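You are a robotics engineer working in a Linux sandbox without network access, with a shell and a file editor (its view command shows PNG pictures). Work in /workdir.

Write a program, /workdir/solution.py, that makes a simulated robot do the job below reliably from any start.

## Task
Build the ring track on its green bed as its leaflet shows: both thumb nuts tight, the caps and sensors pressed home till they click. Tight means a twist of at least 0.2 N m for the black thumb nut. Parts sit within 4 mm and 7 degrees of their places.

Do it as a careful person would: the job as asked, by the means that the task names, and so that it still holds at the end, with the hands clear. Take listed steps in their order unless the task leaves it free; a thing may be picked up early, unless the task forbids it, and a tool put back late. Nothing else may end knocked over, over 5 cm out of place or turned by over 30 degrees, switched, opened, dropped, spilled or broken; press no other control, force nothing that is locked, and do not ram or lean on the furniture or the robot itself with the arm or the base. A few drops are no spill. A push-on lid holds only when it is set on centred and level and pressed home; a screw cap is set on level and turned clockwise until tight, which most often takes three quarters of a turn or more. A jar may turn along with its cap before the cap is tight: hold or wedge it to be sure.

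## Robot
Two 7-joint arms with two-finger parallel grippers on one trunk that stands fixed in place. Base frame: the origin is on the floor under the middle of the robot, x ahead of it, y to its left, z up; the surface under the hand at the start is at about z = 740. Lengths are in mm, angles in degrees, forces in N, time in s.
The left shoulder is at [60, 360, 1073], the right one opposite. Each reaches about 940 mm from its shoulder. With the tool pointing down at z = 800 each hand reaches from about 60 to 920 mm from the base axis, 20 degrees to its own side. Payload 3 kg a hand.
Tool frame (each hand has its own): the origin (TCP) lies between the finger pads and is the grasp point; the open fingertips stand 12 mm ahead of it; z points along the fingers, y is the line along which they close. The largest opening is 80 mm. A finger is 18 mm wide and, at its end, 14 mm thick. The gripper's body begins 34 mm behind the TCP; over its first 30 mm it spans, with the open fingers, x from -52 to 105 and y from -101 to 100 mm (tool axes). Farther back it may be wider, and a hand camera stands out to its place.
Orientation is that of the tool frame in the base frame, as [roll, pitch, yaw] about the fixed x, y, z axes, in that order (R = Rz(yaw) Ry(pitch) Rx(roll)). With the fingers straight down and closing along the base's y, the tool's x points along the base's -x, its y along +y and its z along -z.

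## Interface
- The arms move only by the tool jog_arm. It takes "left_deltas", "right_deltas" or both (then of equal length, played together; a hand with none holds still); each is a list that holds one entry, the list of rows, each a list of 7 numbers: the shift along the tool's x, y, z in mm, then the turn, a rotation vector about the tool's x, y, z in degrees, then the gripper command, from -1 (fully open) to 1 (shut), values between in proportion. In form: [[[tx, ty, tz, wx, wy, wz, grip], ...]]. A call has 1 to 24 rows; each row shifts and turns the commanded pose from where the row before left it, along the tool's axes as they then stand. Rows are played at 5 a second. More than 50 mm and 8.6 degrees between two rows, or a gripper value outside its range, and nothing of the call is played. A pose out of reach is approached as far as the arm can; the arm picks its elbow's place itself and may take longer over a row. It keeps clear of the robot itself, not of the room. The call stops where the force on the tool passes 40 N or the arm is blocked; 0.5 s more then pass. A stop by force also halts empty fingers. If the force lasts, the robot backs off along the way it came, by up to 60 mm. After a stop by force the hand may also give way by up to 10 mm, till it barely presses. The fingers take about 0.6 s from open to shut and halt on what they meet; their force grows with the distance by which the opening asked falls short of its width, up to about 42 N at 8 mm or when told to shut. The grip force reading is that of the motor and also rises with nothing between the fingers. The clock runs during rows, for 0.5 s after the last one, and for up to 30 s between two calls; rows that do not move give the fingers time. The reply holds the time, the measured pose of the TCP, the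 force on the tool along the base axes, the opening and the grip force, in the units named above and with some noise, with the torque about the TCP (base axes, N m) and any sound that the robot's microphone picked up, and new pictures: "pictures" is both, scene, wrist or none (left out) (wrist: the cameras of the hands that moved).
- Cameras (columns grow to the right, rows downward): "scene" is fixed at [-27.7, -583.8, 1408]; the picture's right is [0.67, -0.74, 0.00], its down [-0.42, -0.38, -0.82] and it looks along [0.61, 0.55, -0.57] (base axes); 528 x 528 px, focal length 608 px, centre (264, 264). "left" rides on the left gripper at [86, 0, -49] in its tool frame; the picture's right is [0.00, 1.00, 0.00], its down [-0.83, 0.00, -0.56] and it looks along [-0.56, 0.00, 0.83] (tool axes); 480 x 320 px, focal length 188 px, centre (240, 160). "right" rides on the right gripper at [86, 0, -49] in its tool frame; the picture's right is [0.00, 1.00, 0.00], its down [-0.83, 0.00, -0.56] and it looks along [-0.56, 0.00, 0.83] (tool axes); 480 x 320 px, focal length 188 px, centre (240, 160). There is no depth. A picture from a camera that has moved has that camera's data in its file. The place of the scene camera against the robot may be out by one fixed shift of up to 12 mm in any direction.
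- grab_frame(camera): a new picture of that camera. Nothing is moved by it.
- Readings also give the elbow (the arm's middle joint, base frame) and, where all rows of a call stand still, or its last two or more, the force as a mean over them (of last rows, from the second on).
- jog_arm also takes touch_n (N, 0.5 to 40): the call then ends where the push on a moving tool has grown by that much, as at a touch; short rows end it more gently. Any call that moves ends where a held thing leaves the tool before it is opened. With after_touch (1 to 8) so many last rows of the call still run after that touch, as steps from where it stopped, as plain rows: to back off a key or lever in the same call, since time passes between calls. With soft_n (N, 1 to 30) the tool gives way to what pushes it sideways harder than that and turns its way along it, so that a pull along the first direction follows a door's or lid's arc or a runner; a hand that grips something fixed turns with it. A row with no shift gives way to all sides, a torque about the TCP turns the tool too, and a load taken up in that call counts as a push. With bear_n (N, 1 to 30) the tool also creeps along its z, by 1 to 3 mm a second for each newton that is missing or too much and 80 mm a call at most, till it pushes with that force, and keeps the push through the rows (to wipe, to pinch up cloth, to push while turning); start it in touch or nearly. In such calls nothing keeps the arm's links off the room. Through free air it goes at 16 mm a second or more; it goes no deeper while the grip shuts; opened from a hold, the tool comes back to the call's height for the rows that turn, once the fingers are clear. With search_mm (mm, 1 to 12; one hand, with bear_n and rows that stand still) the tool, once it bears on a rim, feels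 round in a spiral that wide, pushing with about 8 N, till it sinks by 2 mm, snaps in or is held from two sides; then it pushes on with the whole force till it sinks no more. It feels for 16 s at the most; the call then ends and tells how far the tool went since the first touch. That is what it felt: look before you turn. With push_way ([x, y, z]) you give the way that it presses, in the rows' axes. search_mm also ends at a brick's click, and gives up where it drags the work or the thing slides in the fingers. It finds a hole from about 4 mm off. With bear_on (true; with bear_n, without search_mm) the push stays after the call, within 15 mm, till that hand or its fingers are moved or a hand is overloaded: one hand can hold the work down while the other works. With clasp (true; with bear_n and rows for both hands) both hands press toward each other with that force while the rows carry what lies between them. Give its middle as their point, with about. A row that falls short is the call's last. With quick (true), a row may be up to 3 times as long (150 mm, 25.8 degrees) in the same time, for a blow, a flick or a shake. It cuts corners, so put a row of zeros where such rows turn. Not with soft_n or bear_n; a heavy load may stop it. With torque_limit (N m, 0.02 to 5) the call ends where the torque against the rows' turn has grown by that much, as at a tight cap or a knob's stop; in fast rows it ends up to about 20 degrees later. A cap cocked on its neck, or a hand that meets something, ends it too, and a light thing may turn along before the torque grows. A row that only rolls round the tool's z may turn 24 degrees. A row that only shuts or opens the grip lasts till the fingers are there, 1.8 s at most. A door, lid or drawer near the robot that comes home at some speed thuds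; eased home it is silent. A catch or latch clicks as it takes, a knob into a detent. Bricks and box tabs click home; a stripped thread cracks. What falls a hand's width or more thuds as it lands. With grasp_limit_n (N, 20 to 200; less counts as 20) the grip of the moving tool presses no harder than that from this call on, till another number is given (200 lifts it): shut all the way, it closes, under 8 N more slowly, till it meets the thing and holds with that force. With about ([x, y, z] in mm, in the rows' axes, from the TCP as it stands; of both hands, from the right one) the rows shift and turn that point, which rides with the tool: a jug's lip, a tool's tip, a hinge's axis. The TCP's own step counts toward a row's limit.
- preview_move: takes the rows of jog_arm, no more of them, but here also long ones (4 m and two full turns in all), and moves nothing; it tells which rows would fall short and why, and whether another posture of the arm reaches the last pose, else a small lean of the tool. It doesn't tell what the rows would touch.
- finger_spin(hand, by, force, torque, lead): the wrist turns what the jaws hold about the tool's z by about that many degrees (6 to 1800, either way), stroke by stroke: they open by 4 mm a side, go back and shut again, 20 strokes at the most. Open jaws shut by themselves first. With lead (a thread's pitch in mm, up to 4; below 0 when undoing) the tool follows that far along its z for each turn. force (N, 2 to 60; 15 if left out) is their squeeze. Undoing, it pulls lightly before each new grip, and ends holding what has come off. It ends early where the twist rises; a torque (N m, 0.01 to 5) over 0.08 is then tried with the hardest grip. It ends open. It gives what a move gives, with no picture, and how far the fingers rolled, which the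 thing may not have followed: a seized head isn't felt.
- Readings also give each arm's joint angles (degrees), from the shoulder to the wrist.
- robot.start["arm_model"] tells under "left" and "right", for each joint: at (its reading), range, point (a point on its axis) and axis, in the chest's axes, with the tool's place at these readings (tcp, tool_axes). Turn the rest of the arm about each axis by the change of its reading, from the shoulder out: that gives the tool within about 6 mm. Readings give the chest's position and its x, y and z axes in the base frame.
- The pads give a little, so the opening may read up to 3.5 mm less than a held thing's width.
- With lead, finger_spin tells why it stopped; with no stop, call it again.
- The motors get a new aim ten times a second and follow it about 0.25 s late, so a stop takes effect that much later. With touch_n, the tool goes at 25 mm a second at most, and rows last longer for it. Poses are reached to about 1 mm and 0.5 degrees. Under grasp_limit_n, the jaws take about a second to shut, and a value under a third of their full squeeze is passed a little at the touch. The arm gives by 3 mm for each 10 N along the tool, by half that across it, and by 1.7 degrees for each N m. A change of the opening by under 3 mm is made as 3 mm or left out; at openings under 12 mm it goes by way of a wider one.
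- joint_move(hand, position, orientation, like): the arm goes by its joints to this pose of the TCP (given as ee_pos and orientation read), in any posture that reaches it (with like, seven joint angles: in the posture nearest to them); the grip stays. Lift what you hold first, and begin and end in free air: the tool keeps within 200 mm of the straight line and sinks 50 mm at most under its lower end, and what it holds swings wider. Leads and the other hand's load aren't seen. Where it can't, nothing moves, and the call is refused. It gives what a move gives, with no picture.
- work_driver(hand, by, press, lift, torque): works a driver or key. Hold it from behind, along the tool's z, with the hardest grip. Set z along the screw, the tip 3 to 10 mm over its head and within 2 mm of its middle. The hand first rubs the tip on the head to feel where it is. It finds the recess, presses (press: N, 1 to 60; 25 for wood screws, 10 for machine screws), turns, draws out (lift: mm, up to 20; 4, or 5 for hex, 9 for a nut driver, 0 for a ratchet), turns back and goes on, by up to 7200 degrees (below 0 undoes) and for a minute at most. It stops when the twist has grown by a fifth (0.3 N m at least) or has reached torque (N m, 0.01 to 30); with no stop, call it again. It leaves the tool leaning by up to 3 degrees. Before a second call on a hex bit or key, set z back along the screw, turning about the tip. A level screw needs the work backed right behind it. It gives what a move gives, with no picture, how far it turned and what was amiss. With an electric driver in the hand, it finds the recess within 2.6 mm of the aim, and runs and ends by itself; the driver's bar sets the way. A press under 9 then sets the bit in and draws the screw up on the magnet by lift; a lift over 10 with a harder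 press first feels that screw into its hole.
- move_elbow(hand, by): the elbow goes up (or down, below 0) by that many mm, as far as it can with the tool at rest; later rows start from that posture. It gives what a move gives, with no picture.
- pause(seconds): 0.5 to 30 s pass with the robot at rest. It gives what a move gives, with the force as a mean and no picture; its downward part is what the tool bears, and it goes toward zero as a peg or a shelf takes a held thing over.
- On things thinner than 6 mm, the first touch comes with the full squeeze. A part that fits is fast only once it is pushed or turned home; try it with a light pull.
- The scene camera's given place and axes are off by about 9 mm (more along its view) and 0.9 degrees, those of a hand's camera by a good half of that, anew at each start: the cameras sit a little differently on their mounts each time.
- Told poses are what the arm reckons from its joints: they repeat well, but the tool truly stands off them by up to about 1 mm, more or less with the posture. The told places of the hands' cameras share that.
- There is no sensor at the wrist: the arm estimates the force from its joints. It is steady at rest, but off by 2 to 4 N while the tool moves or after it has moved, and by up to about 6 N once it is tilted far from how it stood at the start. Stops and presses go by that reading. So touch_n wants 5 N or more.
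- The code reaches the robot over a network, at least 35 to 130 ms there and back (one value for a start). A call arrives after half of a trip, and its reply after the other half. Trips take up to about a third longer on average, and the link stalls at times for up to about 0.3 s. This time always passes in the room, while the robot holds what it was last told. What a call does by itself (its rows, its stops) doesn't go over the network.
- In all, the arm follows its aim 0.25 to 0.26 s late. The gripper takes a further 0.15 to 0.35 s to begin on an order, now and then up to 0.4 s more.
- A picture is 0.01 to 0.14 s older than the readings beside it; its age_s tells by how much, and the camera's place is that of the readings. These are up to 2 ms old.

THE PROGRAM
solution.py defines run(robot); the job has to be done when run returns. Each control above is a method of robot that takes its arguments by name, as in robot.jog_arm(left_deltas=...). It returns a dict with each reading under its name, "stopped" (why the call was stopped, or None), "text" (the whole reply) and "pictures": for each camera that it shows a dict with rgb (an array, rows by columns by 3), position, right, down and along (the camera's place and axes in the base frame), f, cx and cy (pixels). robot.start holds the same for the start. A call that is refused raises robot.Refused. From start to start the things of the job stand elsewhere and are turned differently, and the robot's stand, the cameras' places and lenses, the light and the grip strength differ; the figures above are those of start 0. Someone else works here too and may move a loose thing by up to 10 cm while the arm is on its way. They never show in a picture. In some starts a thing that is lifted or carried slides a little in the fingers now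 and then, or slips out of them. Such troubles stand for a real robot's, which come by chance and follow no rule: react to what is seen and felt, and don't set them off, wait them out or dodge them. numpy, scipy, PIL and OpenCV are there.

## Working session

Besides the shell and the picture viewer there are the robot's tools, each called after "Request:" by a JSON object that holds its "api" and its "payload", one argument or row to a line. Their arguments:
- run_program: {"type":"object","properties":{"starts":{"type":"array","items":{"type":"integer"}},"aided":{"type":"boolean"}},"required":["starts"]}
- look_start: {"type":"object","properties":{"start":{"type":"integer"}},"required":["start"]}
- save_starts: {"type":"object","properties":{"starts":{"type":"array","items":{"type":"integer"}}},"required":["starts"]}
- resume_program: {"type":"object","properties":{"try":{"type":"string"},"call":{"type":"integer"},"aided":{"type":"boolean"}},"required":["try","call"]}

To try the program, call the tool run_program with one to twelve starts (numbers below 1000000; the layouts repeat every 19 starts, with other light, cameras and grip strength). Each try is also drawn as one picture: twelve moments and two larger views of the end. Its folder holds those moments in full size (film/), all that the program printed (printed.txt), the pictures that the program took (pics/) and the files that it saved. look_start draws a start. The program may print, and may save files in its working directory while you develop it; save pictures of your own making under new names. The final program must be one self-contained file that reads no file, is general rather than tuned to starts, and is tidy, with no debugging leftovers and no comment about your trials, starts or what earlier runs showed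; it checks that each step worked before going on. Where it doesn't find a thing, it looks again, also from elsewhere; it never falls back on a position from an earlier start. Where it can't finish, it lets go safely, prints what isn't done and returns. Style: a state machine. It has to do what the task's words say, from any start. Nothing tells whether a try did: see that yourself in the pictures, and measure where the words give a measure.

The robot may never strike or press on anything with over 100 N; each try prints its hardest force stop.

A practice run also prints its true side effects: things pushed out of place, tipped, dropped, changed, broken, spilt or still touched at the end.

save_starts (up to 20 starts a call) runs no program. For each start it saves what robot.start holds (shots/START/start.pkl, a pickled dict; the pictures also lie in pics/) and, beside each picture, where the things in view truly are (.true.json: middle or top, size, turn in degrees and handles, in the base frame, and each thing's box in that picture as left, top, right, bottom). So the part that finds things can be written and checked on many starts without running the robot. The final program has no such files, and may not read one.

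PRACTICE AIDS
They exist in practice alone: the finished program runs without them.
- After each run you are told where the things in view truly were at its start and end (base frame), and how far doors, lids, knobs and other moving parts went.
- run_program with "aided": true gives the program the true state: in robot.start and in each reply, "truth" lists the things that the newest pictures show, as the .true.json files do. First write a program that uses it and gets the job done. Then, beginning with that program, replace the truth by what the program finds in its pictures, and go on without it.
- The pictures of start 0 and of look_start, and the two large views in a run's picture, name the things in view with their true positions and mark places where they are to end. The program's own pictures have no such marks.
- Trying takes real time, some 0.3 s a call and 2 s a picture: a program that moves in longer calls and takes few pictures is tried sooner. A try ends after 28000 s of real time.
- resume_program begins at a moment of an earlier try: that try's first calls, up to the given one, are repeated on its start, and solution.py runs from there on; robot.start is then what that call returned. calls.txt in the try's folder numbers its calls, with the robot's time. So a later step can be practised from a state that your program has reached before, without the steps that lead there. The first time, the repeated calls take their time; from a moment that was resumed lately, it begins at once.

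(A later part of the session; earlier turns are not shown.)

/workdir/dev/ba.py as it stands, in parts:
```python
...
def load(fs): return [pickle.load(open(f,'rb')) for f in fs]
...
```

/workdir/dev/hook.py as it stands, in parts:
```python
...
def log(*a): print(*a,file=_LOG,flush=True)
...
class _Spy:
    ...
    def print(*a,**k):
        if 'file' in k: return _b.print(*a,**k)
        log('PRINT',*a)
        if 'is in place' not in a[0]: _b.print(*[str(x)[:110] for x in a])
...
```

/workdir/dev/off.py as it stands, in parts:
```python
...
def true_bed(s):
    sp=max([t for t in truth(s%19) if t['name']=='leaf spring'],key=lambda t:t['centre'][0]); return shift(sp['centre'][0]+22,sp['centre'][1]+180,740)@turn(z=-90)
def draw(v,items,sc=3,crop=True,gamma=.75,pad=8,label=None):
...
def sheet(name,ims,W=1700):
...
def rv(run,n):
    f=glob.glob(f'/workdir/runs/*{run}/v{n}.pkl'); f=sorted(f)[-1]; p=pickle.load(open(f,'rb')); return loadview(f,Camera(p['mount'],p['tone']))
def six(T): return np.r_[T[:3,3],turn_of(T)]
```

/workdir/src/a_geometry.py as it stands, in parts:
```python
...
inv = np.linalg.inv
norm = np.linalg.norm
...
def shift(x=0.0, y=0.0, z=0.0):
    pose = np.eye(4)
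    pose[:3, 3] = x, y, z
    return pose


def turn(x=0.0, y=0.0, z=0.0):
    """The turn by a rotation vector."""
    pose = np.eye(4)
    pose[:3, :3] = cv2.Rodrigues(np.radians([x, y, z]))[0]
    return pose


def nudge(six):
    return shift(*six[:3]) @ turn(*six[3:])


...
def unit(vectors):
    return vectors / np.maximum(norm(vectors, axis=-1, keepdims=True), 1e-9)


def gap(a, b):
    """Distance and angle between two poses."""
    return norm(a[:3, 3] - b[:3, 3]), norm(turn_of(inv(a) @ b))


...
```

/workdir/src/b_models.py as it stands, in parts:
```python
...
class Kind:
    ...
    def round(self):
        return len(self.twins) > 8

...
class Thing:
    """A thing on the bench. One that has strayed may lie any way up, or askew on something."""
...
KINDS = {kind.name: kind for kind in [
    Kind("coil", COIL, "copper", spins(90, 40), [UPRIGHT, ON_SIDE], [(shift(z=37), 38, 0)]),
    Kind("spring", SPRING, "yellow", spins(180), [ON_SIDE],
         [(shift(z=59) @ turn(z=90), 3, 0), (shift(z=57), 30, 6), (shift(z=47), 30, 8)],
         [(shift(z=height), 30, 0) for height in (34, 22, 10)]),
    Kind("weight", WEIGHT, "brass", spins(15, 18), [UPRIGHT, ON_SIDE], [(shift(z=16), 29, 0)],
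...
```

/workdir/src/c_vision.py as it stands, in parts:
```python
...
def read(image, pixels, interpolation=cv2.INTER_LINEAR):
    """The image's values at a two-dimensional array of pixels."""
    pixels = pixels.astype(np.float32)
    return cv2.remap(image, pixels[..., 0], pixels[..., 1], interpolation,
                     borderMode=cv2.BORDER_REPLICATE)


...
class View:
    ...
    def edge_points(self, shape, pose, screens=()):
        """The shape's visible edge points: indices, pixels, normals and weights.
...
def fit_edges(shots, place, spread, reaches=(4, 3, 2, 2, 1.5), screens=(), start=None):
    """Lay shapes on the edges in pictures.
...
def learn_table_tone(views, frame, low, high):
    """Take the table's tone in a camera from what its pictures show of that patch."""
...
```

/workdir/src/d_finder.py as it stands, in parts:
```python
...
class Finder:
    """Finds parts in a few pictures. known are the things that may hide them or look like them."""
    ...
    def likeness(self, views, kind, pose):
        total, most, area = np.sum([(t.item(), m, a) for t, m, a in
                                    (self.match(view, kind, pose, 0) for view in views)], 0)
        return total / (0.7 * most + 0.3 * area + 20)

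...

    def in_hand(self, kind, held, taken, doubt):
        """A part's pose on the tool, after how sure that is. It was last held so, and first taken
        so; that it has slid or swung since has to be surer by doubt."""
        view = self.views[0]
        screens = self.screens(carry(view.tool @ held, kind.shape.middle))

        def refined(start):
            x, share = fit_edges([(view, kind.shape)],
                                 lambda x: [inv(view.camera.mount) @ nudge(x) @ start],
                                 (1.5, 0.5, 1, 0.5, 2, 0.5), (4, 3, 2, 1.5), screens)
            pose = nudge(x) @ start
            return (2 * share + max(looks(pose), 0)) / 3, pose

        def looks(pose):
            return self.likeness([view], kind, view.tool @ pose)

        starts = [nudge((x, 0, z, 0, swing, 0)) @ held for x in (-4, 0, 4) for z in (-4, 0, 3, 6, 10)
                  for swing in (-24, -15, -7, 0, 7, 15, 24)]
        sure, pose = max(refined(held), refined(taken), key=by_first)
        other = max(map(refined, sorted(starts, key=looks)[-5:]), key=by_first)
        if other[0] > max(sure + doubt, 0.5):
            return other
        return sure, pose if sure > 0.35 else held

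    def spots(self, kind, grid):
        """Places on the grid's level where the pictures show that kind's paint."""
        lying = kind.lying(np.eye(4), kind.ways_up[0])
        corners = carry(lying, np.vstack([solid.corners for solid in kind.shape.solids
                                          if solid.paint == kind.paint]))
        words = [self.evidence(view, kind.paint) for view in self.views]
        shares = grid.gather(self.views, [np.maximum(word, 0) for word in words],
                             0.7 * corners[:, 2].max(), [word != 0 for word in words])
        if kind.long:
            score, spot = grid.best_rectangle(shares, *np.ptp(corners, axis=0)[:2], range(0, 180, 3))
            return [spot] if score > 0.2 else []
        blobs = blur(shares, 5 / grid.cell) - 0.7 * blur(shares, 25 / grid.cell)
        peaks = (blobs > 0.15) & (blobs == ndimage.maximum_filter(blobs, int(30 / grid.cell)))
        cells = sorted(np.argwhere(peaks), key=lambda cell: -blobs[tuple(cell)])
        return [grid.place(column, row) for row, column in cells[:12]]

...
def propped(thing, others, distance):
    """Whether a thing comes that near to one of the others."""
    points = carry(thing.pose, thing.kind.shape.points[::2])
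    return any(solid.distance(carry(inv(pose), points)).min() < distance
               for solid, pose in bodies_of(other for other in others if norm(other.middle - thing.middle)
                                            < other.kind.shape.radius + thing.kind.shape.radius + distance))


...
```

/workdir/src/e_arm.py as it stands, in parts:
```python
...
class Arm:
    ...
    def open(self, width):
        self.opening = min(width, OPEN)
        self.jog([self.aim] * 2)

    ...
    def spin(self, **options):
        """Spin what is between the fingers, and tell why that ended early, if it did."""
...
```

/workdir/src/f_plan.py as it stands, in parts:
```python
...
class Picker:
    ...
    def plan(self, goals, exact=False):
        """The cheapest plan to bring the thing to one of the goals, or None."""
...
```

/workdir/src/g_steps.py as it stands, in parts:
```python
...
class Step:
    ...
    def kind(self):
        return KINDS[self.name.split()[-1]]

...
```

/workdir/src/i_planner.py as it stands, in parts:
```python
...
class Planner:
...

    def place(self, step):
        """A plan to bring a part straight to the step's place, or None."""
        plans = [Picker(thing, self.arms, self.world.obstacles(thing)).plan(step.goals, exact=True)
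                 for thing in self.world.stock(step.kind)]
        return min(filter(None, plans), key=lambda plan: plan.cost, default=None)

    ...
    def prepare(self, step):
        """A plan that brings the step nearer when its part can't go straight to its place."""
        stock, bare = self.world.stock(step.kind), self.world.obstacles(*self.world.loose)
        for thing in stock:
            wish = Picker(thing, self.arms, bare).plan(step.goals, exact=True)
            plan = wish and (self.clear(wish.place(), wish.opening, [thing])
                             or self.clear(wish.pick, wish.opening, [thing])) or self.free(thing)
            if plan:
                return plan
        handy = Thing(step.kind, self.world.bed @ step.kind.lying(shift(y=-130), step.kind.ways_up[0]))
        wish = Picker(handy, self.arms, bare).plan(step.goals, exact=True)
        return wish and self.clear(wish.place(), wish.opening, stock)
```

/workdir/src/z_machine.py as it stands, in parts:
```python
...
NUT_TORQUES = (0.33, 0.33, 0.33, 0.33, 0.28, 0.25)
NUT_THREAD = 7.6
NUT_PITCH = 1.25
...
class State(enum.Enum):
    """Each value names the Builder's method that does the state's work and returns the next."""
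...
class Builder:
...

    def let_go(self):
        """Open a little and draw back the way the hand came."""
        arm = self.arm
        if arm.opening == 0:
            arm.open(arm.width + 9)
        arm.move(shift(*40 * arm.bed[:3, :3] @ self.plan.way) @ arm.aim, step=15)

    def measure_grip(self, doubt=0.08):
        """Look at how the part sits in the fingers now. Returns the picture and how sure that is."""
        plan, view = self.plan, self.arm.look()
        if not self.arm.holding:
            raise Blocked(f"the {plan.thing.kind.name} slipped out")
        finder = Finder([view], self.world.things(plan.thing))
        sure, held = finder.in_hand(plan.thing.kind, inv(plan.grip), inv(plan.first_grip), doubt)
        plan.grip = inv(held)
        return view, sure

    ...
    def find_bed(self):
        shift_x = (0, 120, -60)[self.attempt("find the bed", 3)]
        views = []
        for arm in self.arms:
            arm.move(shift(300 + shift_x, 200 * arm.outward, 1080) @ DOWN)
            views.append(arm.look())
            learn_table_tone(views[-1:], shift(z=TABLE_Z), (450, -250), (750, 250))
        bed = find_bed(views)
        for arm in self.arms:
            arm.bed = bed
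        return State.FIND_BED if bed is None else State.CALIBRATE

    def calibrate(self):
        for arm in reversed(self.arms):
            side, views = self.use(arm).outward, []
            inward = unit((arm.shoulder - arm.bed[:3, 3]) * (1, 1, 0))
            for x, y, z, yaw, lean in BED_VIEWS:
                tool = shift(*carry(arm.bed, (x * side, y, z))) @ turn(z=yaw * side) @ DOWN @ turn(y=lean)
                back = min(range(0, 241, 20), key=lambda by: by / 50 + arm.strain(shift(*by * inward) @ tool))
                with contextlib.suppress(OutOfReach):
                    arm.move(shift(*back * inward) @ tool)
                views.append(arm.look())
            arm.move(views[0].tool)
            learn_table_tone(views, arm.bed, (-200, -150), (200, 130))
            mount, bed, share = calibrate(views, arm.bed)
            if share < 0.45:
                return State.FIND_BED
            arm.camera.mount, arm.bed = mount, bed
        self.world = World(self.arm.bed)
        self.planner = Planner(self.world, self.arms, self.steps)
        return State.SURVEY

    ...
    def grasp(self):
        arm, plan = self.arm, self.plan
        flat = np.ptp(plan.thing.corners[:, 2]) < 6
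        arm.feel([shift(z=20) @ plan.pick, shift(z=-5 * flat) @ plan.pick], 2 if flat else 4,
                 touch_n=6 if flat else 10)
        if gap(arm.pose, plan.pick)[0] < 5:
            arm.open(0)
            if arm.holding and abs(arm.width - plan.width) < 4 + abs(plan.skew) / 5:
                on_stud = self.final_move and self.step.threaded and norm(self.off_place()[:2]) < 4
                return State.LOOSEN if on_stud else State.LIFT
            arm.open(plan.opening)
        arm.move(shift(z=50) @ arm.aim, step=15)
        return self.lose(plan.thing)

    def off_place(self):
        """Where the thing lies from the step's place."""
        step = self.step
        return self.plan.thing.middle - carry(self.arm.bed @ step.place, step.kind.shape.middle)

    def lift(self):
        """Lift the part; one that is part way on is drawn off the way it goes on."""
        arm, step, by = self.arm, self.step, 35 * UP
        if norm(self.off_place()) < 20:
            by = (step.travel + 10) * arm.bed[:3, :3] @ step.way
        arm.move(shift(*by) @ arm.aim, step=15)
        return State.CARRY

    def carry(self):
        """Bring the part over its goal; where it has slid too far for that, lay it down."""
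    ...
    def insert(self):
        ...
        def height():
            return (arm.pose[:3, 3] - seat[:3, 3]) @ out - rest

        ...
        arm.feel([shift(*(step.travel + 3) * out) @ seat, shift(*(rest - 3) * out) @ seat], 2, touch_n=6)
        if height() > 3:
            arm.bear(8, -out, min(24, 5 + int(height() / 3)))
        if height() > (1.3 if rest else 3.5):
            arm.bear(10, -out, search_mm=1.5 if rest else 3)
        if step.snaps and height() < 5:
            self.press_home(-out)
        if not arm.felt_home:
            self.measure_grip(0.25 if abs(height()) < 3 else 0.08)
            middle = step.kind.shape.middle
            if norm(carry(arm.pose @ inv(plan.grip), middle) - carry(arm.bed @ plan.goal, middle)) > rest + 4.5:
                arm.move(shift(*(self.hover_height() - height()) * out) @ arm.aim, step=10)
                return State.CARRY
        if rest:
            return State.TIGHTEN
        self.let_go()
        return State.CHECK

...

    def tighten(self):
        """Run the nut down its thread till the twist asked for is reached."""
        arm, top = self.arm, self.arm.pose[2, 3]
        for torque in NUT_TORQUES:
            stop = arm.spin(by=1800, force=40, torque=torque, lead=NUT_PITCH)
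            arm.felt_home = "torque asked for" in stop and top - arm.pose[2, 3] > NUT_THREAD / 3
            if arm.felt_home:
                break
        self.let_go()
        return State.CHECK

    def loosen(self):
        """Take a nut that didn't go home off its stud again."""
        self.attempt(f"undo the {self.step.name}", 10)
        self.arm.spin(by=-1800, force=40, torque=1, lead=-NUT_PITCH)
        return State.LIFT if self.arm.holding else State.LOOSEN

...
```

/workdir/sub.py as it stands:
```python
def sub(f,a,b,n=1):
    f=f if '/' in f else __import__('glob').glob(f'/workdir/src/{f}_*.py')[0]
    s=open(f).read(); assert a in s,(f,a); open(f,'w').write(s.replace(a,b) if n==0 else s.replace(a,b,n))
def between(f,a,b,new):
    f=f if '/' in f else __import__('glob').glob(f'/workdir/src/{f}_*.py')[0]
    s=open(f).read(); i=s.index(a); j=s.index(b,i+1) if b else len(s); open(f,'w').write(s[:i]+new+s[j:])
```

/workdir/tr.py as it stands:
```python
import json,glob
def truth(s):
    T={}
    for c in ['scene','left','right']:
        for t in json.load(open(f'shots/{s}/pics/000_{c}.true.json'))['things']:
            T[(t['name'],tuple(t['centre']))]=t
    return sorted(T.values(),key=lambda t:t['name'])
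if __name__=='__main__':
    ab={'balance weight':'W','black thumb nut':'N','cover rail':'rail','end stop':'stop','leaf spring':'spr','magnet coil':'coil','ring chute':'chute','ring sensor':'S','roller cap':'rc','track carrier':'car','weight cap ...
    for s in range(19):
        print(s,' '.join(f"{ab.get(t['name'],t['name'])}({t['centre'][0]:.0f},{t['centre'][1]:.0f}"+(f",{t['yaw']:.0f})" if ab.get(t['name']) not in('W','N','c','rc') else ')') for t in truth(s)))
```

```bash
cd /workdir && sed -n '/STATE tighten left nut call 3/,/STATE loosen/p' runs/022_start114/log.txt | grep -E "^(STATE|plan|follow|found|refine|PRINT)| fin " | cut -c1-170 | head -64; sed -n 1,60p runs/022_start109/log.txt | grep -v view | cut -c1-150 | head -36; cat > /tmp/r.py <<'E'
exec(open('/workdir/dev/off.py').read())
ims=[]
for run,ns in (('022_start114',(26,250,251,253,274)),('022_start96',(32,)),('022_start109',(52,))):
    R=pickle.load(open(f'runs/{run}/rec.pkl','rb'))
    for n in ns:
        it=[(KINDS[k].shape,T) for m,k,T in R if m==str(n) and k=='sensor']; ims.append(draw(rv(run,n),it[-1:],5,pad=10))
sheet('rec',ims,1500)
E
python /tmp/r.py
```

```text
STATE tighten left nut call 387
   #388 fin r t706 [606.   16.5 882.8] F [0.2 1.5 0. ] w 38.2 by=1800 force=40 torque=0.33 lead=1.25 fingers rolled: 1010.0 strokes: 7
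   #389 fin r t769 [605.7  16.4 881.6] F [0.6 0.6 1.8] w 38.2 by=1800 force=40 torque=0.33 lead=1.25 fingers rolled: 900.0 strokes: 6
   #390 fin r t804 [605.3  16.6 882.1] F [-0.2  0.4  1.3] w 38.0 by=1800 force=40 torque=0.33 lead=1.25 fingers rolled: 234.0 strokes: 4 stopped: the twist at the wrist r
   #391 fin r t818 [605.2  16.9 882.6] F [ 0.4  1.6 -0.4] w 39.2 by=1800 force=40 torque=0.33 lead=1.25 fingers rolled: 20.0 strokes: 2 stopped: the twist at the wrist ro
   #392 fin r t830 [605.3  17.4 882.6] F [2.6 0.9 0.8] w 38.2 by=1800 force=40 torque=0.28 lead=1.25 fingers rolled: 2.0 strokes: 2 stopped: the twist at the wrist rose t
   #393 fin r t842 [605.4  17.3 882.5] F [0.4 1.9 0.8] w 38.4 by=1800 force=40 torque=0.25 lead=1.25 fingers rolled: 2.0 strokes: 2 stopped: the twist at the wrist rose t
STATE check left nut call 394
refine nut 0.82 [-0.5  0.4 -0.4 -0.1 -0.1  0. ]
STATE search left nut call 397
follow nut 0.82 [ 1.8  0.  -0.1 -0.   0.8 -0.2]
found nut[-26.  10. 130.] tilt1 missing [] clutter [ 363. -199.] 0s
STATE choose left nut call 403
plan nut [ 268. -102.    9.] final right cost 6.4 leans 0 0 [ 0.  0. 14.]  0s
STATE approach left nut call 405
follow nut 0.79 [ 2.5  0.1 -0.  -0.  -0.  -0.5]
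follow nut 0.83 [ 0.3 -0.2 -0.1 -0.   0.  -2.1]
STATE grasp left nut call 410
STATE lift left nut call 412
STATE carry left nut call 413
STATE insert left nut call 415
STATE carry left nut call 423
STATE insert left nut call 425
STATE set_down left nut call 427
STATE search left nut call 431
found nut[ 241. -171.    9.] tilt0 missing [] clutter [ 364. -127.] [364. -58.] 1s
STATE choose left nut call 437
plan nut [ 241. -171.    9.] final left cost 5.6 leans 0 0 [ 0.  0. 14.]  0s
STATE approach left nut call 440
follow nut 0.79 [-1.5  0.4 -0.  -0.   0.  -0.3]
follow nut 0.84 [ 0.1 -0.2 -0.1 -0.   0.   0.2]
STATE grasp left nut call 445
STATE lift left nut call 447
STATE carry left nut call 448
STATE set_down left nut call 450
STATE search left nut call 454
found nut[ 242. -169.    9.] tilt0 missing [] clutter [ 362. -126.] [361. -54.] 1s
STATE choose left nut call 461
plan nut [ 242. -169.    9.] final left cost 5.6 leans 0 0 [ 0. -0. 14.]  0s
STATE approach left nut call 464
follow nut 0.80 [-1.   0.2 -0.  -0.   0.   0.8]
follow nut 0.84 [-0.4 -0.3 -0.1 -0.   0.   2.8]
STATE grasp left nut call 469
STATE lift left nut call 471
STATE carry left nut call 472
STATE set_down left nut call 474
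STATE search left nut call 478
found nut[ 241. -170.    9.] tilt0 missing [] clutter [ 363. -125.] [364. -55.] 1s
STATE choose left nut call 485
plan nut [ 241. -170.    9.] final left cost 5.6 leans 0 0 [ 0. -0. 14.]  0s
STATE approach left nut call 488
follow nut 0.81 [-1.1  0.4 -0.  -0.   0.   0.2]
follow nut 0.85 [-0.2 -0.2 -0.1 -0.   0.   1.3]
STATE grasp left nut call 493
STATE lift left nut call 495
STATE carry left nut call 496
STATE set_down left nut call 498
STATE search left nut call 502
found nut[ 242. -170.    9.] tilt0 missing [] clutter [ 363. -122.] [364. -57.] 1s
STATE choose left nut call 509
plan nut [ 242. -170.    9.] final left cost 5.6 leans 0 0 [ 0.  0. 14.]  0s
STATE approach left nut call 512
follow nut 0.80 [-0.9  0.3 -0.  -0.   0.  -0.7]
follow nut 0.83 [-0.5 -0.1 -0.1 -0.   0.   1.2]
STATE find_bed coil call 0
   #1 jog l t2 [ 299.9  201.  1079.2] F [2.  0.6 0.9] w 80.0
   #2 jog l t3 [ 300.1  200.9 1079.3] F [1.8 0.6 0.8] w 80.0
   #3 jog r t5 [ 299.6 -200.9 1080.3] F [0.7 1.3 2.1] w 80.0
   #4 jog r t6 [ 300.1 -200.8 1080.4] F [0.7 1.4 2.1] w 80.0
STATE calibrate coil call 4
   #5 jog l t8 [ 299.8  429.9 1029.7] F [-0.1 -1.  -0.4] w 80.0
   #6 jog r t11 [697.7  -6.8 940.4] F [0.2 0.5 0.9] w 80.0
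   #7 jog r t11 [697.7  -6.5 940.4] F [0.  0.6 0.8] w 80.0
   #8 jog r t13 [663.1  -3.7 865.3] F [ 0.4  1.7 -0.2] w 80.0
   #9 jog r t14 [663.3  -3.9 865.4] F [ 0.5  1.4 -0.2] w 80.0
   #10 jog r t16 [684.   -6.5 870.3] F [ 1.5  0.9 -0.2] w 80.0
   #11 jog r t17 [684.   -6.6 870.3] F [ 1.4  0.9 -0.1] w 80.0
   #12 jog r t19 [639.6 -56.  880.3] F [0.6 0.6 1.1] w 80.0
   #13 jog r t20 [639.5 -55.9 880.2] F [0.6 0.6 1.1] w 80.0
   #14 jog r t23 [699.9 -17.2 870.3] F [-1.5  0.7  1.1] w 80.0
   #15 jog r t24 [699.8 -17.7 870.6] F [-1.5  0.5  1.1] w 80.0
   #16 jog r t27 [697.5  -6.5 940.2] F [-0.1  1.4 -0.4] w 80.0
   #17 jog r t31 [ 299.2 -428.6 1029. ] F [1.2 0.8 0.7] w 80.0
   #18 jog l t34 [680.1   4.  939.7] F [-1.  -0.9  0.1] w 80.0
   #19 jog l t35 [680.1   3.9 939.8] F [-1.3 -1.1  0.1] w 80.0
   #20 jog l t36 [663.6  -3.6 865. ] F [-0.4 -0.8  0.9] w 80.0
   #21 jog l t37 [663.6  -3.6 865.1] F [-0.3 -1.   1. ] w 80.0
   #22 jog l t40 [682.2  -8.7 870.4] F [ 0.7 -0.4  0.6] w 80.0
   #23 jog l t40 [682.2  -8.6 870.4] F [ 0.5 -0.3  0.7] w 80.0
   #24 jog l t43 [640.5  40.1 880.7] F [ 1.2  0.4 -0.7] w 80.0
   #25 jog l t44 [640.5  39.9 880.6] F [ 1.   0.2 -0.6] w 80.0
   #26 jog l t47 [701.2   1.6 870.1] F [ 0.2 -0.7 -0.2] w 80.0
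   #27 jog l t48 [701.1   1.6 870.2] F [ 0.4 -0.7 -0.2] w 80.0
   #28 jog l t50 [679.9   4.1 940.8] F [-0.4  0.3  0.9] w 80.0
STATE find_bed coil call 28
   #29 jog l t53 [ 420.   200.3 1080.5] F [0.9 0.1 0.1] w 80.0
   #30 jog l t54 [ 420.1  200.1 1080.4] F [ 0.9  0.5 -0.2] w 80.0
   #31 jog r t56 [ 419.7 -199.3 1079.7] F [0.1 0.3 0.1] w 80.0
   #32 jog r t57 [ 419.7 -199.2 1079.6] F [-0.1  0.7  0.1] w 80.0
STATE calibrate coil call 32
```

View /workdir/v/rec.png

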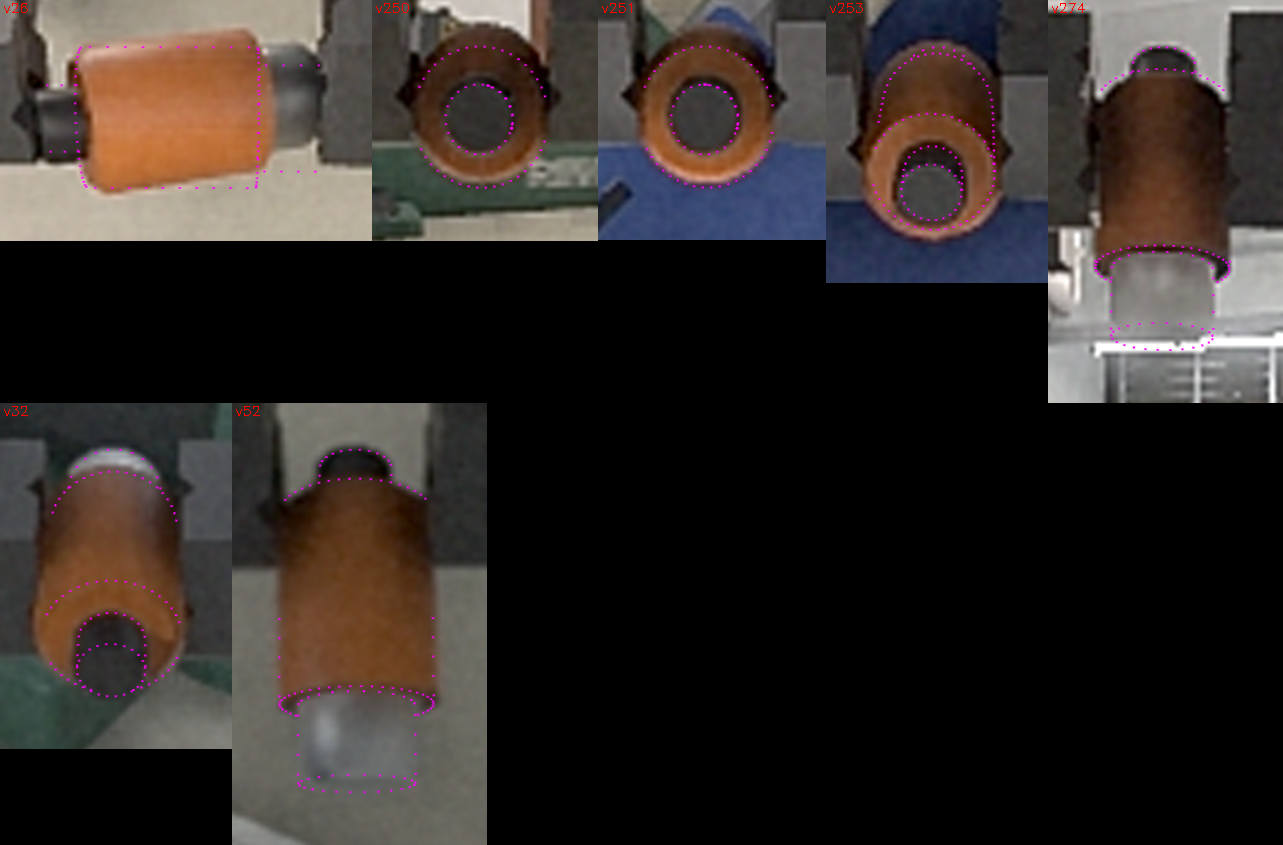

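```bash
cd /workdir && cat > dev/t_inhand.py <<'E'
# offline test of in_hand: false alarms with the true grip, and recovery from made-up slides
exec(open('/workdir/dev/off.py').read())
def cases(pats):
    for d in sorted(d for p in pats for d in glob.glob(f'runs/{p}*')):
        R=pickle.load(open(d+'/rec.pkl','rb')); first=None
        for l in open(d+'/log.txt'):
            if l.startswith(('STATE choose','STATE search')): S=pickle.load(open(f'{d}/state{l.split()[-1]}.pkl','rb'))
            if l.startswith('STATE'): st=l.split()[1]; nth=0
            if l.startswith('plan'): k=KINDS[l.split()[1]]; uv=np.array(re.findall(r'\[([^\]]*)\]',l)[0].split(),float); first=None; final='final' in l
            if l.startswith('   view'): vw=l.split()[1]
            if l.startswith('inhand'):
                A=[np.array(x.split(),float) for x in re.findall(r'\[([^\]]*)\]',l)]; v=rv(d.split('/')[-1],vw)
                res=inv(v.tool)@[T for m,kk,T in R if m==vw and kk==k.name][0]; nth+=1
                if first is None: first=inv(nudge(A[0]))@res
                known=[Thing(KINDS[a],T) for a,T in S['fast']+S['loose']]; known=[t for t in known if not(t.kind is k and norm(carry(inv(S['bed']),t.middle)-uv)<3)]
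                if final and not(d.endswith('2_start114') and 253<=int(vw)<=260) and not (d.endswith('19_start99') and 125<=int(vw)<=127): yield d[5:]+' v'+vw,st,nth,k,v,first,known
def err(k,a,b):
    P=np.array([k.shape.middle,[0,0,0]]+([[40,0,0],[-40,0,0]] if k.long else [])); e=carry(inv(b)@a,P)-P; return max(norm(e[:,:2],axis=1).max(),np.abs(e[:,2]).max()/2)
def one(c):
    name,st,nth,k,v,first,known=c; F=Finder([v],known); rng=np.random.default_rng(int(name.split('v')[-1]))
    s,p=F.in_hand(k,first,first,.25 if nth==3 else .08); e0=err(k,p,first); ref=p if e0<2.5 else first; e1=None
    if nth<3:
        sl=np.array([rng.uniform(-3,3),0,rng.uniform(0,8),0,rng.uniform(-10,10)*(rng.random()<.5),0]); h=inv(nudge(sl))@ref
        e1=err(k,F.in_hand(k,h,h,.08)[1],ref)
    return name,k.name,st,nth,s,e0,e1,(sl if nth<3 else None)
if __name__=='__main__':
    import multiprocessing as mp
    C=list(cases(sys.argv[1:]))
    def f(i): return one(C[i])
    with mp.get_context('fork').Pool(2) as P: O=P.map(f,range(len(C)))
    for k in KINDS:
        o=[x for x in O if x[1]==k]
        if o: e0=np.array([x[5] for x in o]); e1=np.array([x[6] for x in o if x[6] is not None]); print(f'{k:8} n{len(o)} sure {np.median([x[4] for x in o]):.2f} still: med {np.median(e0):.1f} >2.5: {(e0>2.5).sum()} | slid: n{len(e1)} med {np.median(e1):.1f} >1.5: {(e1>1.5).sum()} >3: {(e1>3).sum()}',*[x[0][4:] for x in o if x[5]>2.5])
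E
time python dev/t_inhand.py 019 022; cat dev/t_cal.py | head -30
```

```text
coil     n35 sure 0.73 still: med 0.5 >2.5: 0 | slid: n27 med 1.0 >1.5: 11 >3: 8
spring   n48 sure 0.67 still: med 0.8 >2.5: 0 | slid: n36 med 2.6 >1.5: 29 >3: 16
weight   n49 sure 0.77 still: med 0.5 >2.5: 0 | slid: n37 med 0.9 >1.5: 16 >3: 5
cap      n36 sure 0.67 still: med 0.3 >2.5: 0 | slid: n36 med 2.4 >1.5: 24 >3: 11
carrier  n24 sure 0.81 still: med 0.5 >2.5: 0 | slid: n18 med 0.6 >1.5: 5 >3: 0
chute    n24 sure 0.88 still: med 0.4 >2.5: 0 | slid: n18 med 0.1 >1.5: 1 >3: 1
rail     n24 sure 0.84 still: med 0.4 >2.5: 0 | slid: n18 med 0.4 >1.5: 0 >3: 0
nut      n69 sure 0.56 still: med 0.3 >2.5: 0 | slid: n56 med 1.5 >1.5: 28 >3: 10
stop     n25 sure 0.75 still: med 0.5 >2.5: 0 | slid: n19 med 0.8 >1.5: 4 >3: 1
sensor   n39 sure 0.74 still: med 0.5 >2.5: 3 | slid: n39 med 1.5 >1.5: 20 >3: 11 start98 v172 start98 v173 start114 v250
exec(open('/workdir/dev/off.py').read())
out={}
for s in range(95,105):
    R=f'runs/006_start{s}/'; cams={k:Camera(MOUNT) for k in 'lr'}; t0=time.time()
    V=[loadview(R+f'i{k}.pkl',cams[k]) for k in 'lr']
    for v in V: learn_table_tone([v],shift(z=740),(450,-250),(750,250))
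    bed=find_bed(V); B=true_bed(s); print(s,'rough',(inv(B)@bed)[:2,3],turn_of(inv(B)@bed)[2])
    for k in 'lr':
        V=[loadview(f,cams[k]) for f in sorted(glob.glob(R+f'k{k}?.pkl'))]; t=cams[k].table_tone
        learn_table_tone(V,bed,(-200,-150),(200,130))
        m,b,q=calibrate(V,bed); d=inv(MOUNT)@m
        print('  ',k,d[:3,3],turn_of(d),'bed',(inv(B)@b)[:3,3],turn_of(inv(B)@b)[2].round(2),round(q,2),t,cams[k].table_tone,round(time.time()-t0,1))
        out[s,k]=(m,b,cams[k].table_tone)
pickle.dump(out,open('dev/cal006.pkl','wb'))
real	2m11.037s
user	3m57.590s
sys	0m3.637s
```

```bash
cd /workdir && python - <<'E'
from sub import *
sub('dev/t_inhand.py','''sl=np.array([rng.uniform(-3,3),0,rng.uniform(0,8),0,rng.uniform(-10,10)*(rng.random()<.5),0]);''','''sl=np.r_[unit(-v.tool[2,:3]*(1,0,1))*rng.uniform(2,8)+rng.uniform(-1,1,3)*(1,0,1),0,rng.uniform(-8,8)*(rng.random()<.5),0];''')
between('d','''    def in_hand(self''','''    def spots(self''','''    def in_hand(self, kind, held, taken, doubt):
        """A part's pose on the tool, after how sure that is. It was last held so, and first taken
        so; that it has sunk, slid or swung since has to be surer by doubt."""
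        view, to_camera = self.views[0], inv(self.views[0].camera.mount)
        screens = self.screens(carry(view.tool @ held, kind.shape.middle))
        down = unit(-view.tool[2, :3] * (1, 0, 1))

        def edge_length(pose):
            return view.edge_points(kind.shape, to_camera @ pose, screens)[3].sum() + 1

        def looks(pose):
            return self.likeness([view], kind, view.tool @ pose)

        def refined(start, cost=0.0):
            x, share = fit_edges([(view, kind.shape)], lambda x: [to_camera @ slip(*x) @ start],
                                 (2, 0.6, 1.5, 0.5, 0.5, 0.5), (4, 3, 2, 1.5), screens)
            pose = slip(*x) @ start
            share *= min(edge_length(pose) / edge_length(held), 1)
            return (2 * share + max(looks(pose), 0)) / 3 - cost, pose

        def slip(sink, slide, swing, across=0.0, roll=0.0, twist=0.0):
            by = sink * down + slide * np.cross((0, 1, 0), down) + (0, across, 0)
            return shift(*by) @ turn(roll, swing, twist)

        starts = [(slip(sink, slide, swing) @ held, abs(slide) / 100 + abs(swing) / 400)
                  for sink in (-5, -2.5, 0, 2.5, 5, 7.5, 10) for slide in (-4, 0, 4)
                  for swing in (-24, -15, -7, 0, 7, 15, 24)]
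        starts.sort(key=lambda start: start[1] - looks(start[0]))
        sure, pose = max(refined(held), refined(taken), key=by_first)
        other = max((refined(*start) for start in starts[:6]), key=by_first)
        if other[0] > max(sure + doubt, 0.45):
            return other
        return sure, pose if sure > 0.35 else held

''')
sub('dev/t_inhand.py','.25 if nth==3 else .08','.25 if nth==3 else DOUBT')
sub('dev/t_inhand.py','h,h,.08','h,h,DOUBT')
sub('dev/t_inhand.py','def cases(','DOUBT=float(os.environ.get("D",.04))\ndef cases(')
E
time python dev/t_inhand.py 019 022
```

```text
coil     n35 sure 0.71 still: med 0.4 >2.5: 0 | slid: n27 med 0.4 >1.5: 4 >3: 3
spring   n48 sure 0.66 still: med 0.4 >2.5: 0 | slid: n36 med 1.8 >1.5: 23 >3: 12
weight   n49 sure 0.76 still: med 0.3 >2.5: 0 | slid: n37 med 0.7 >1.5: 7 >3: 4
cap      n36 sure 0.65 still: med 0.3 >2.5: 0 | slid: n36 med 0.8 >1.5: 11 >3: 6
carrier  n24 sure 0.81 still: med 0.5 >2.5: 0 | slid: n18 med 0.1 >1.5: 0 >3: 0
chute    n24 sure 0.87 still: med 0.3 >2.5: 0 | slid: n18 med 0.2 >1.5: 0 >3: 0
rail     n24 sure 0.84 still: med 0.3 >2.5: 0 | slid: n18 med 0.1 >1.5: 2 >3: 1
nut      n69 sure 0.56 still: med 0.2 >2.5: 0 | slid: n56 med 0.6 >1.5: 10 >3: 7
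stop     n25 sure 0.74 still: med 0.3 >2.5: 0 | slid: n19 med 0.6 >1.5: 2 >3: 0
sensor   n39 sure 0.74 still: med 0.5 >2.5: 1 | slid: n39 med 1.5 >1.5: 20 >3: 4 start114 v275
real	3m10.671s
user	5m44.235s
sys	0m2.877s
```

```bash
cd /workdir && cat > /tmp/d.py <<'E'
__name__='x'
exec(open('/workdir/dev/t_inhand.py').read())
ims=[]
for c in cases(['022_start114','022_start96']):
    name,st,nth,k,v,first,known=c
    if k.name not in('sensor','cap','nut','weight','spring'): continue
    F=Finder([v],known); rng=np.random.default_rng(int(name.split('v')[-1]))
    s,p=F.in_hand(k,first,first,.25 if nth==3 else DOUBT); e0=err(k,p,first); ref=p if e0<2.5 else first
    if e0>2.5: print('FP',name,six(p@inv(first)),s); ims.append(draw(v,[(k.shape,v.tool@p)],3))
    if nth<3 and len(ims)<14:
        sl=np.r_[unit(-v.tool[2,:3]*(1,0,1))*rng.uniform(2,8)+rng.uniform(-1,1,3)*(1,0,1),0,rng.uniform(-8,8)*(rng.random()<.5),0]; h=inv(nudge(sl))@ref
        s1,p1=F.in_hand(k,h,h,DOUBT)
        if err(k,p1,ref)>3: print(name[9:],k.name,sl[[0,2,4]],six(p1@inv(h))[[0,2,4]],f'{s:.2f} {s1:.2f}'); ims.append(draw(v,[(k.shape,v.tool@p1)],3))
sheet('a',ims,1300)
E
python /tmp/d.py; cat > /tmp/c.py <<'E'
exec(open('/workdir/dev/off.py').read())
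ims=[]
for r in (range(3,8),range(8,13)):
    V=[rv('022_start109',n) for n in r]
    for v in V: v.camera=V[0].camera
    bed=find_bed([ (lambda v:(learn_table_tone([v],shift(z=740),(450,-250),(750,250)),v)[1])(rv('022_start109',n)) for n in (1,2)])
    learn_table_tone(V,bed,(-200,-150),(200,130)); m,b,q=calibrate(V,bed); print(six(bed),six(b),q,six(inv(V[0].camera.mount)@m))
E
python /tmp/c.py
```

```text
114 v42 spring [-0.06  7.04 -0.  ] [0.01 0.5  0.59] 0.68 0.60
114 v50 spring [ 0.76  7.67 -0.  ] [0.01 0.76 0.06] 0.65 0.57
114 v56 weight [-0.96  6.81  0.71] [-3.88  8.74 -0.72] 0.82 0.69
114 v86 cap [-0.65  5.44 -0.  ] [-3.85  7.92  0.24] 0.80 0.73
114 v146 nut [-0.12  6.48  6.47] [ 0.  0. -0.] 0.49 0.16
114 v218 nut [ 0.25  8.16 -5.45] [ 0.  0. -0.] 0.57 0.21
FP 022_start114 v275 [ 0.97  0.03  0.61 -0.   -6.82 -0.  ] 0.6629764276101545
114 v275 sensor [7.2  2.74 0.  ] [ 0.  0. -0.] 0.66 0.25
96 v51 spring [-0.47  7.1   4.58] [ 0.11  1.6  -0.22] 0.63 0.55
96 v59 spring [ 0.7   5.28 -5.02] [ 0.04  0.7  -0.33] 0.67 0.60
96 v147 sensor [6.18 5.71 4.41] [-0.  0.  0.] 0.49 0.23
96 v153 sensor [ 6.06  5.43 -0.  ] [ 3.51  7.94 -7.18] 0.68 0.65
96 v154 sensor [4.64 2.81 6.52] [1.05 5.95 0.02] 0.67 0.49
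[718.  -8. 740.  -0.  -0. -94.] [744.15 -10.52 741.43   0.     0.   -89.99] 0.6939208153625148 [-1.23  3.74  5.11 -1.23  0.39  0.07]
[718.  -8. 740.  -0.  -0. -94.] [734.36  -4.   738.84   0.     0.   -89.92] 0.4415132336738431 [-0.44 -0.81  4.31  0.38  0.07 -0.09]
```

View /workdir/v/a.png

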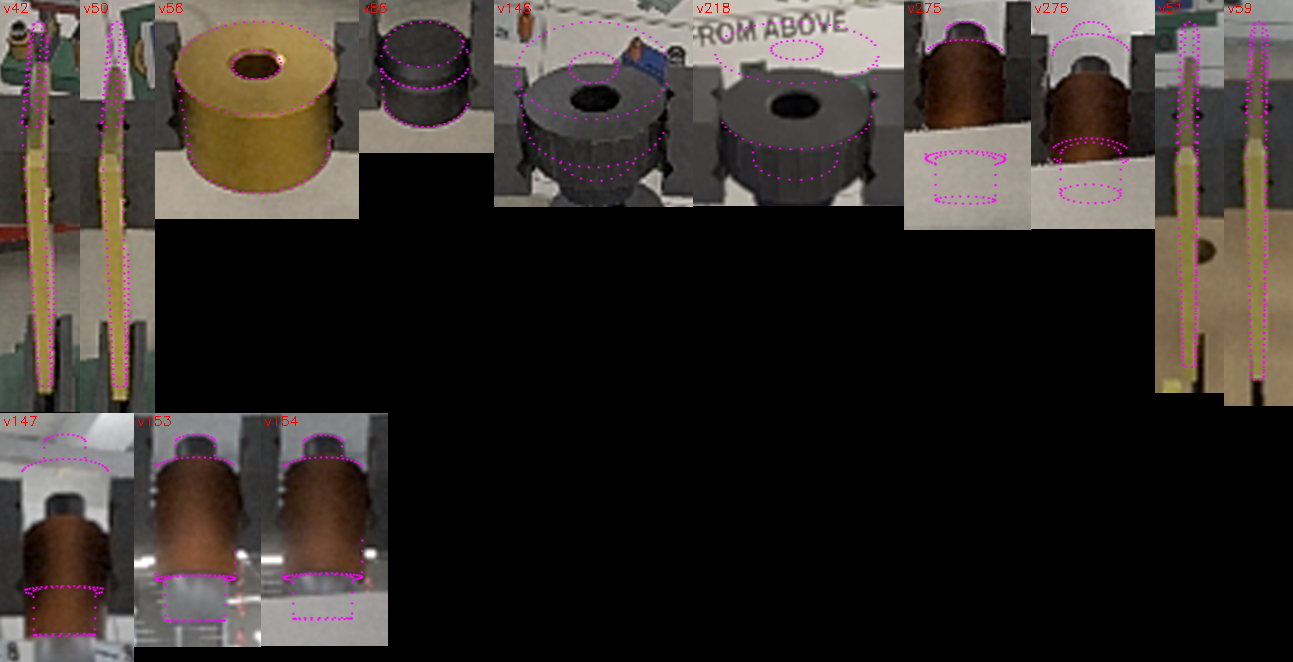

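```bash
cd /workdir && python - <<'E'
from sub import *
sub('d','abs(slide) / 100 +','abs(slide) / 40 +')
sub('d','max(sure + doubt, 0.45)','max(sure + doubt, 0.38)')
sub('z','doubt=0.08','doubt=0.04')
sub('z','0.25 if abs(height()) < 3 else 0.08','0.25 if abs(height()) < 3 else 0.04')
E
cat > /tmp/c.py <<'E'
exec(open('/workdir/dev/off.py').read())
for d in sorted(glob.glob('runs/016*')+glob.glob('runs/019*')+glob.glob('runs/022*')):
  run=d[5:]; B=true_bed(int(run.split('start')[1])); o=[]
  for r in (range(3,8),range(8,13)):
    try: V=[rv(run,n) for n in r]
    except IndexError: break
    for v in V: v.camera=V[0].camera
    bed=find_bed([ (lambda v:(learn_table_tone([v],shift(z=740),(450,-250),(750,250)),v)[1])(rv(run,n)) for n in (1,2)])
    learn_table_tone(V,bed,(-200,-150),(200,130)); b2=find_bed(V); m,b,q=calibrate(V,b2); o+=[six(inv(B)@b2)[[0,1,5]].round(),six(inv(B)@b)[[0,1,2,5]].round(1),round(q,2)]
  print(run,six(inv(B)@bed)[[0,1,5]].round(),*o)
E
python /tmp/c.py
```

```text
016_start100 [  8. -16.   0.] [ 4. -8.  0.] [ 0.1 -0.9  0.2 -0.4] 0.79 [ 8. -4.  0.] [-1.5 -0.5  0.4  0.4] 0.7
016_start101 [ 4. -2.  0.] [0. 2. 0.] [ 0.  -0.   0.3  0.1] 0.73 [4. 2. 0.] [ 0.2  0.8 -0.  -0.2] 0.58
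016_start95 [-2.  0.  0.] [2. 4. 0.] [-0.3  0.1  1.4  0.1] 0.72 [2. 0. 0.] [-0.2 -0.   1.1 -0.2] 0.7
016_start96 [  2. -10.   0.] [6. 2. 0.] [-0.2  0.3  1.   0.1] 0.73 [ 6. -6.  0.] [-0.4 -0.9  0.  -0. ] 0.74
016_start98 [  4. -10.   0.] [ 0. -2.  0.] [ 0.3 -0.5  0.7 -0.1] 0.76 [ 0. -2.  0.] [ 0.1 -0.6  0.5  0. ] 0.75
016_start99 [  8. -10.   0.] [8. 2. 0.] [-0.7 -0.6  0.9  0.1] 0.57 [8. 2. 0.] [-0.8 -0.3  0.6  0.2] 0.56
019_start98 [  4. -10.   0.] [ 0. -2.  0.] [-0.2 -0.4  0.2  0.2] 0.76 [ 4. -2.  0.] [-0.4  0.2  0.4  0. ] 0.73
019_start99 [  4. -10.   0.] [4. 2. 0.] [-0.4 -0.2  0.7 -0.1] 0.61 [ 8. -2.  0.] [ 0.6 -0.8  1.   0.1] 0.72
022_start101 [ 4. -2.  0.] [0. 2. 0.] [ 0.  -0.1  0.9 -0.2] 0.73 [4. 2. 0.] [ 0.3  0.9 -0.3 -0.1] 0.6
022_start109 [ -2. -26.  -4.] [ 2. -6.  0.] [0.5 0.1 1.4 0. ] 0.69 [ -6. -10.   0.] [-0.1 -0.4  0.2  0.2] 0.76
022_start114 [ -6. -12.   0.] [-2. -4.  0.] [ 1.1  0.   0.  -0.2] 0.83 [-2.  0.  0.] [-0.4 -0.1  0.3 -0.2] 0.76
022_start96 [  2. -10.   0.] [6. 2. 0.] [0.  0.2 1.5 0. ] 0.77 [ 6. -6.  0.] [-0.4 -0.7  0.5 -0.2] 0.75
```

```bash
cd /workdir && python - <<'E'
from sub import *
sub('z','''            mount, bed, share = calibrate(views, arm.bed)
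            if share < 0.45:
                return State.FIND_BED
            arm.camera.mount, arm.bed = mount, bed
''','''            bed = find_bed(views)
            mount, bed, share = calibrate(views, arm.bed if bed is None else bed)
            if share < 0.45:
                return State.FIND_BED
            arm.camera.mount, arm.bed = mount, bed
        if gap(*(arm.bed for arm in self.arms))[0] > 4:
            return State.FIND_BED
''')
between('z','''    def tighten(self):''','''    def loosen(self):''','''    def tighten(self):
        """Run the nut down the whole of its thread, till the twist asked for is reached."""
        arm, rolled = self.arm, 0.0
        for torque in NUT_TORQUES:
            stop = arm.spin(by=1800, force=40, torque=torque, lead=NUT_PITCH)
            rolled += arm.reply["fingers rolled"]
            arm.felt_home = "torque asked for" in stop and rolled / 360 * NUT_PITCH > NUT_THREAD - 2.5
            if arm.felt_home:
                break
        self.let_go()
        return State.CHECK

''')
sub('z','''            middle = step.kind.shape.middle
            if norm(carry(arm.pose @ inv(plan.grip), middle) - carry(arm.bed @ plan.goal, middle)) > rest + 4.5:
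''','''            if norm(self.off_place(arm.pose @ inv(plan.grip))) > rest + np.clip(step.travel - 12, 4.5, 10):
''')
sub('z','''    def off_place(self):
        """Where the thing lies from the step's place."""
        step = self.step
        return self.plan.thing.middle - carry(self.arm.bed @ step.place, step.kind.shape.middle)

''','')
sub('z','''    def let_go(self):''','''    def off_place(self, pose):
        """Where the planned thing, with that pose, is from the present step's place."""
        return (carry(pose, self.plan.thing.kind.shape.middle)
                - carry(self.arm.bed @ self.step.place, self.step.kind.shape.middle))

    def let_go(self):''')
sub('z','''                on_stud = self.final_move and self.step.threaded and norm(self.off_place()[:2]) < 4
                return State.LOOSEN if on_stud else State.LIFT''','''                on_stud = self.step.threaded and norm(self.off_place(plan.thing.pose)[:2]) < 4
                return State.LOOSEN if on_stud and self.final_move else State.LIFT''')
sub('z','norm(self.off_place()) < 20','norm(self.off_place(self.plan.thing.pose)) < 20')
sub('i','''    def place(self, step):''','''    def parts_for(self, step):
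        """The parts that may serve for a step: one that has come to lie on the work goes first."""
        stock = self.world.stock(step.kind)
        work = [thing for thing in self.world.fast if thing.kind.pinches or thing.kind.name == "bed"]
        return [thing for thing in stock if propped(thing, work, 2)] or stock

    def place(self, step):''')
sub('i','''                 for thing in self.world.stock(step.kind)]
        return min''','''                 for thing in self.parts_for(step)]
        return min''')
sub('i','stock, bare = self.world.stock(step.kind),','stock, bare = self.parts_for(step),')
E
cat > dev/joints.py <<'E'
import sys,glob,pickle,numpy as np
from scipy.spatial.transform import Rotation as Ro
np.set_printoptions(suppress=True,linewidth=200,precision=0)
S=pickle.load(open('/workdir/shots/0/start.pkl','rb'))
def chain(side,q):
    m=S['arm_model'][side]; P=np.array(m['point'],float); A=np.array(m['axis'],float)
    for i in range(7):
        R=Ro.from_rotvec(A[i]*(q[i]-m['at'][i]),degrees=True); P[i+1:]=P[i]+R.apply(P[i+1:]-P[i]) if i<6 else P[i+1:]; A[i+1:]=R.apply(A[i+1:]) if i<6 else A[i+1:]
    return P+S['chest position']
if __name__=='__main__':
  print(np.array(S['arm_model']['left']['range']).T)
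  for d in sorted(glob.glob(f'/workdir/runs/{sys.argv[1]}*')):
    J=np.loadtxt(d+'/joints.txt')
    for side in('left','right'):
        j=J[J[:,1]==(side=='left')]; E=np.array([chain(side,q)[3] for q in j[:,8:]])
        print(d[-8:],side[0],j[:,8:].min(0),j[:,8:].max(0),'elbow',E.min(0),E.max(0))
E
python dev/joints.py 022
```

```text
[[-164.  -99. -164.    6. -164.  -33. -209.]
 [ 164.   99.  164.  174.  164.  179.  119.]]
start101 l [ -70.  -78.  -17.  103. -121.   -4.  -98.] [ 40.  34. 116. 171.  54.  71. 104.] elbow [-176.   49. 1104.] [ 283.  479. 1399.]
start101 r [-53. -59. -29.  83. -62.   1. -91.] [ 70.  70.  77. 171.  31.  71. 119.] elbow [-170. -547. 1157.] [ 361. -118. 1398.]
start109 l [-127.  -86.  -21.   56.  -46.   13. -198.] [ 46.  73. 135. 171.  92.  89.  82.] elbow [-176.   49. 1074.] [ 372.  417. 1392.]
start109 r [ -18.  -59. -143.   55.  -37.   11. -200.] [126.  76.  33. 171.  74.  79. 119.] elbow [-170. -411. 1074.] [ 379.  -81. 1387.]
start114 l [ -23.  -86. -119.   82.  -74.    8. -197.] [161.  61.  46. 171.  39.  95. 100.] elbow [-178.   55. 1149.] [ 369.  610. 1396.]
start114 r [ -43.  -61.  -54.   80.  -67.   -8. -144.] [104.  58.  58. 171.  61.  89. 119.] elbow [-177. -481. 1176.] [ 356.  -73. 1399.]
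_start96 l [  -9.  -86. -125.   77.  -94.    5. -132.] [164.  47.  36. 171.  13.  95.  85.] elbow [-177.  147. 1138.] [ 380.  667. 1400.]
_start96 r [ -24.  -63.  -25.   79.  -58.   13. -121.] [ 64.  55.  56. 171.  44.  76. 119.] elbow [-180. -434. 1189.] [ 322. -114. 1361.]
```

```bash
cd /workdir && ./bd && python dev/lint.py
```

```text
2175 lines
lines>110: [863, 1556, 2024]
```

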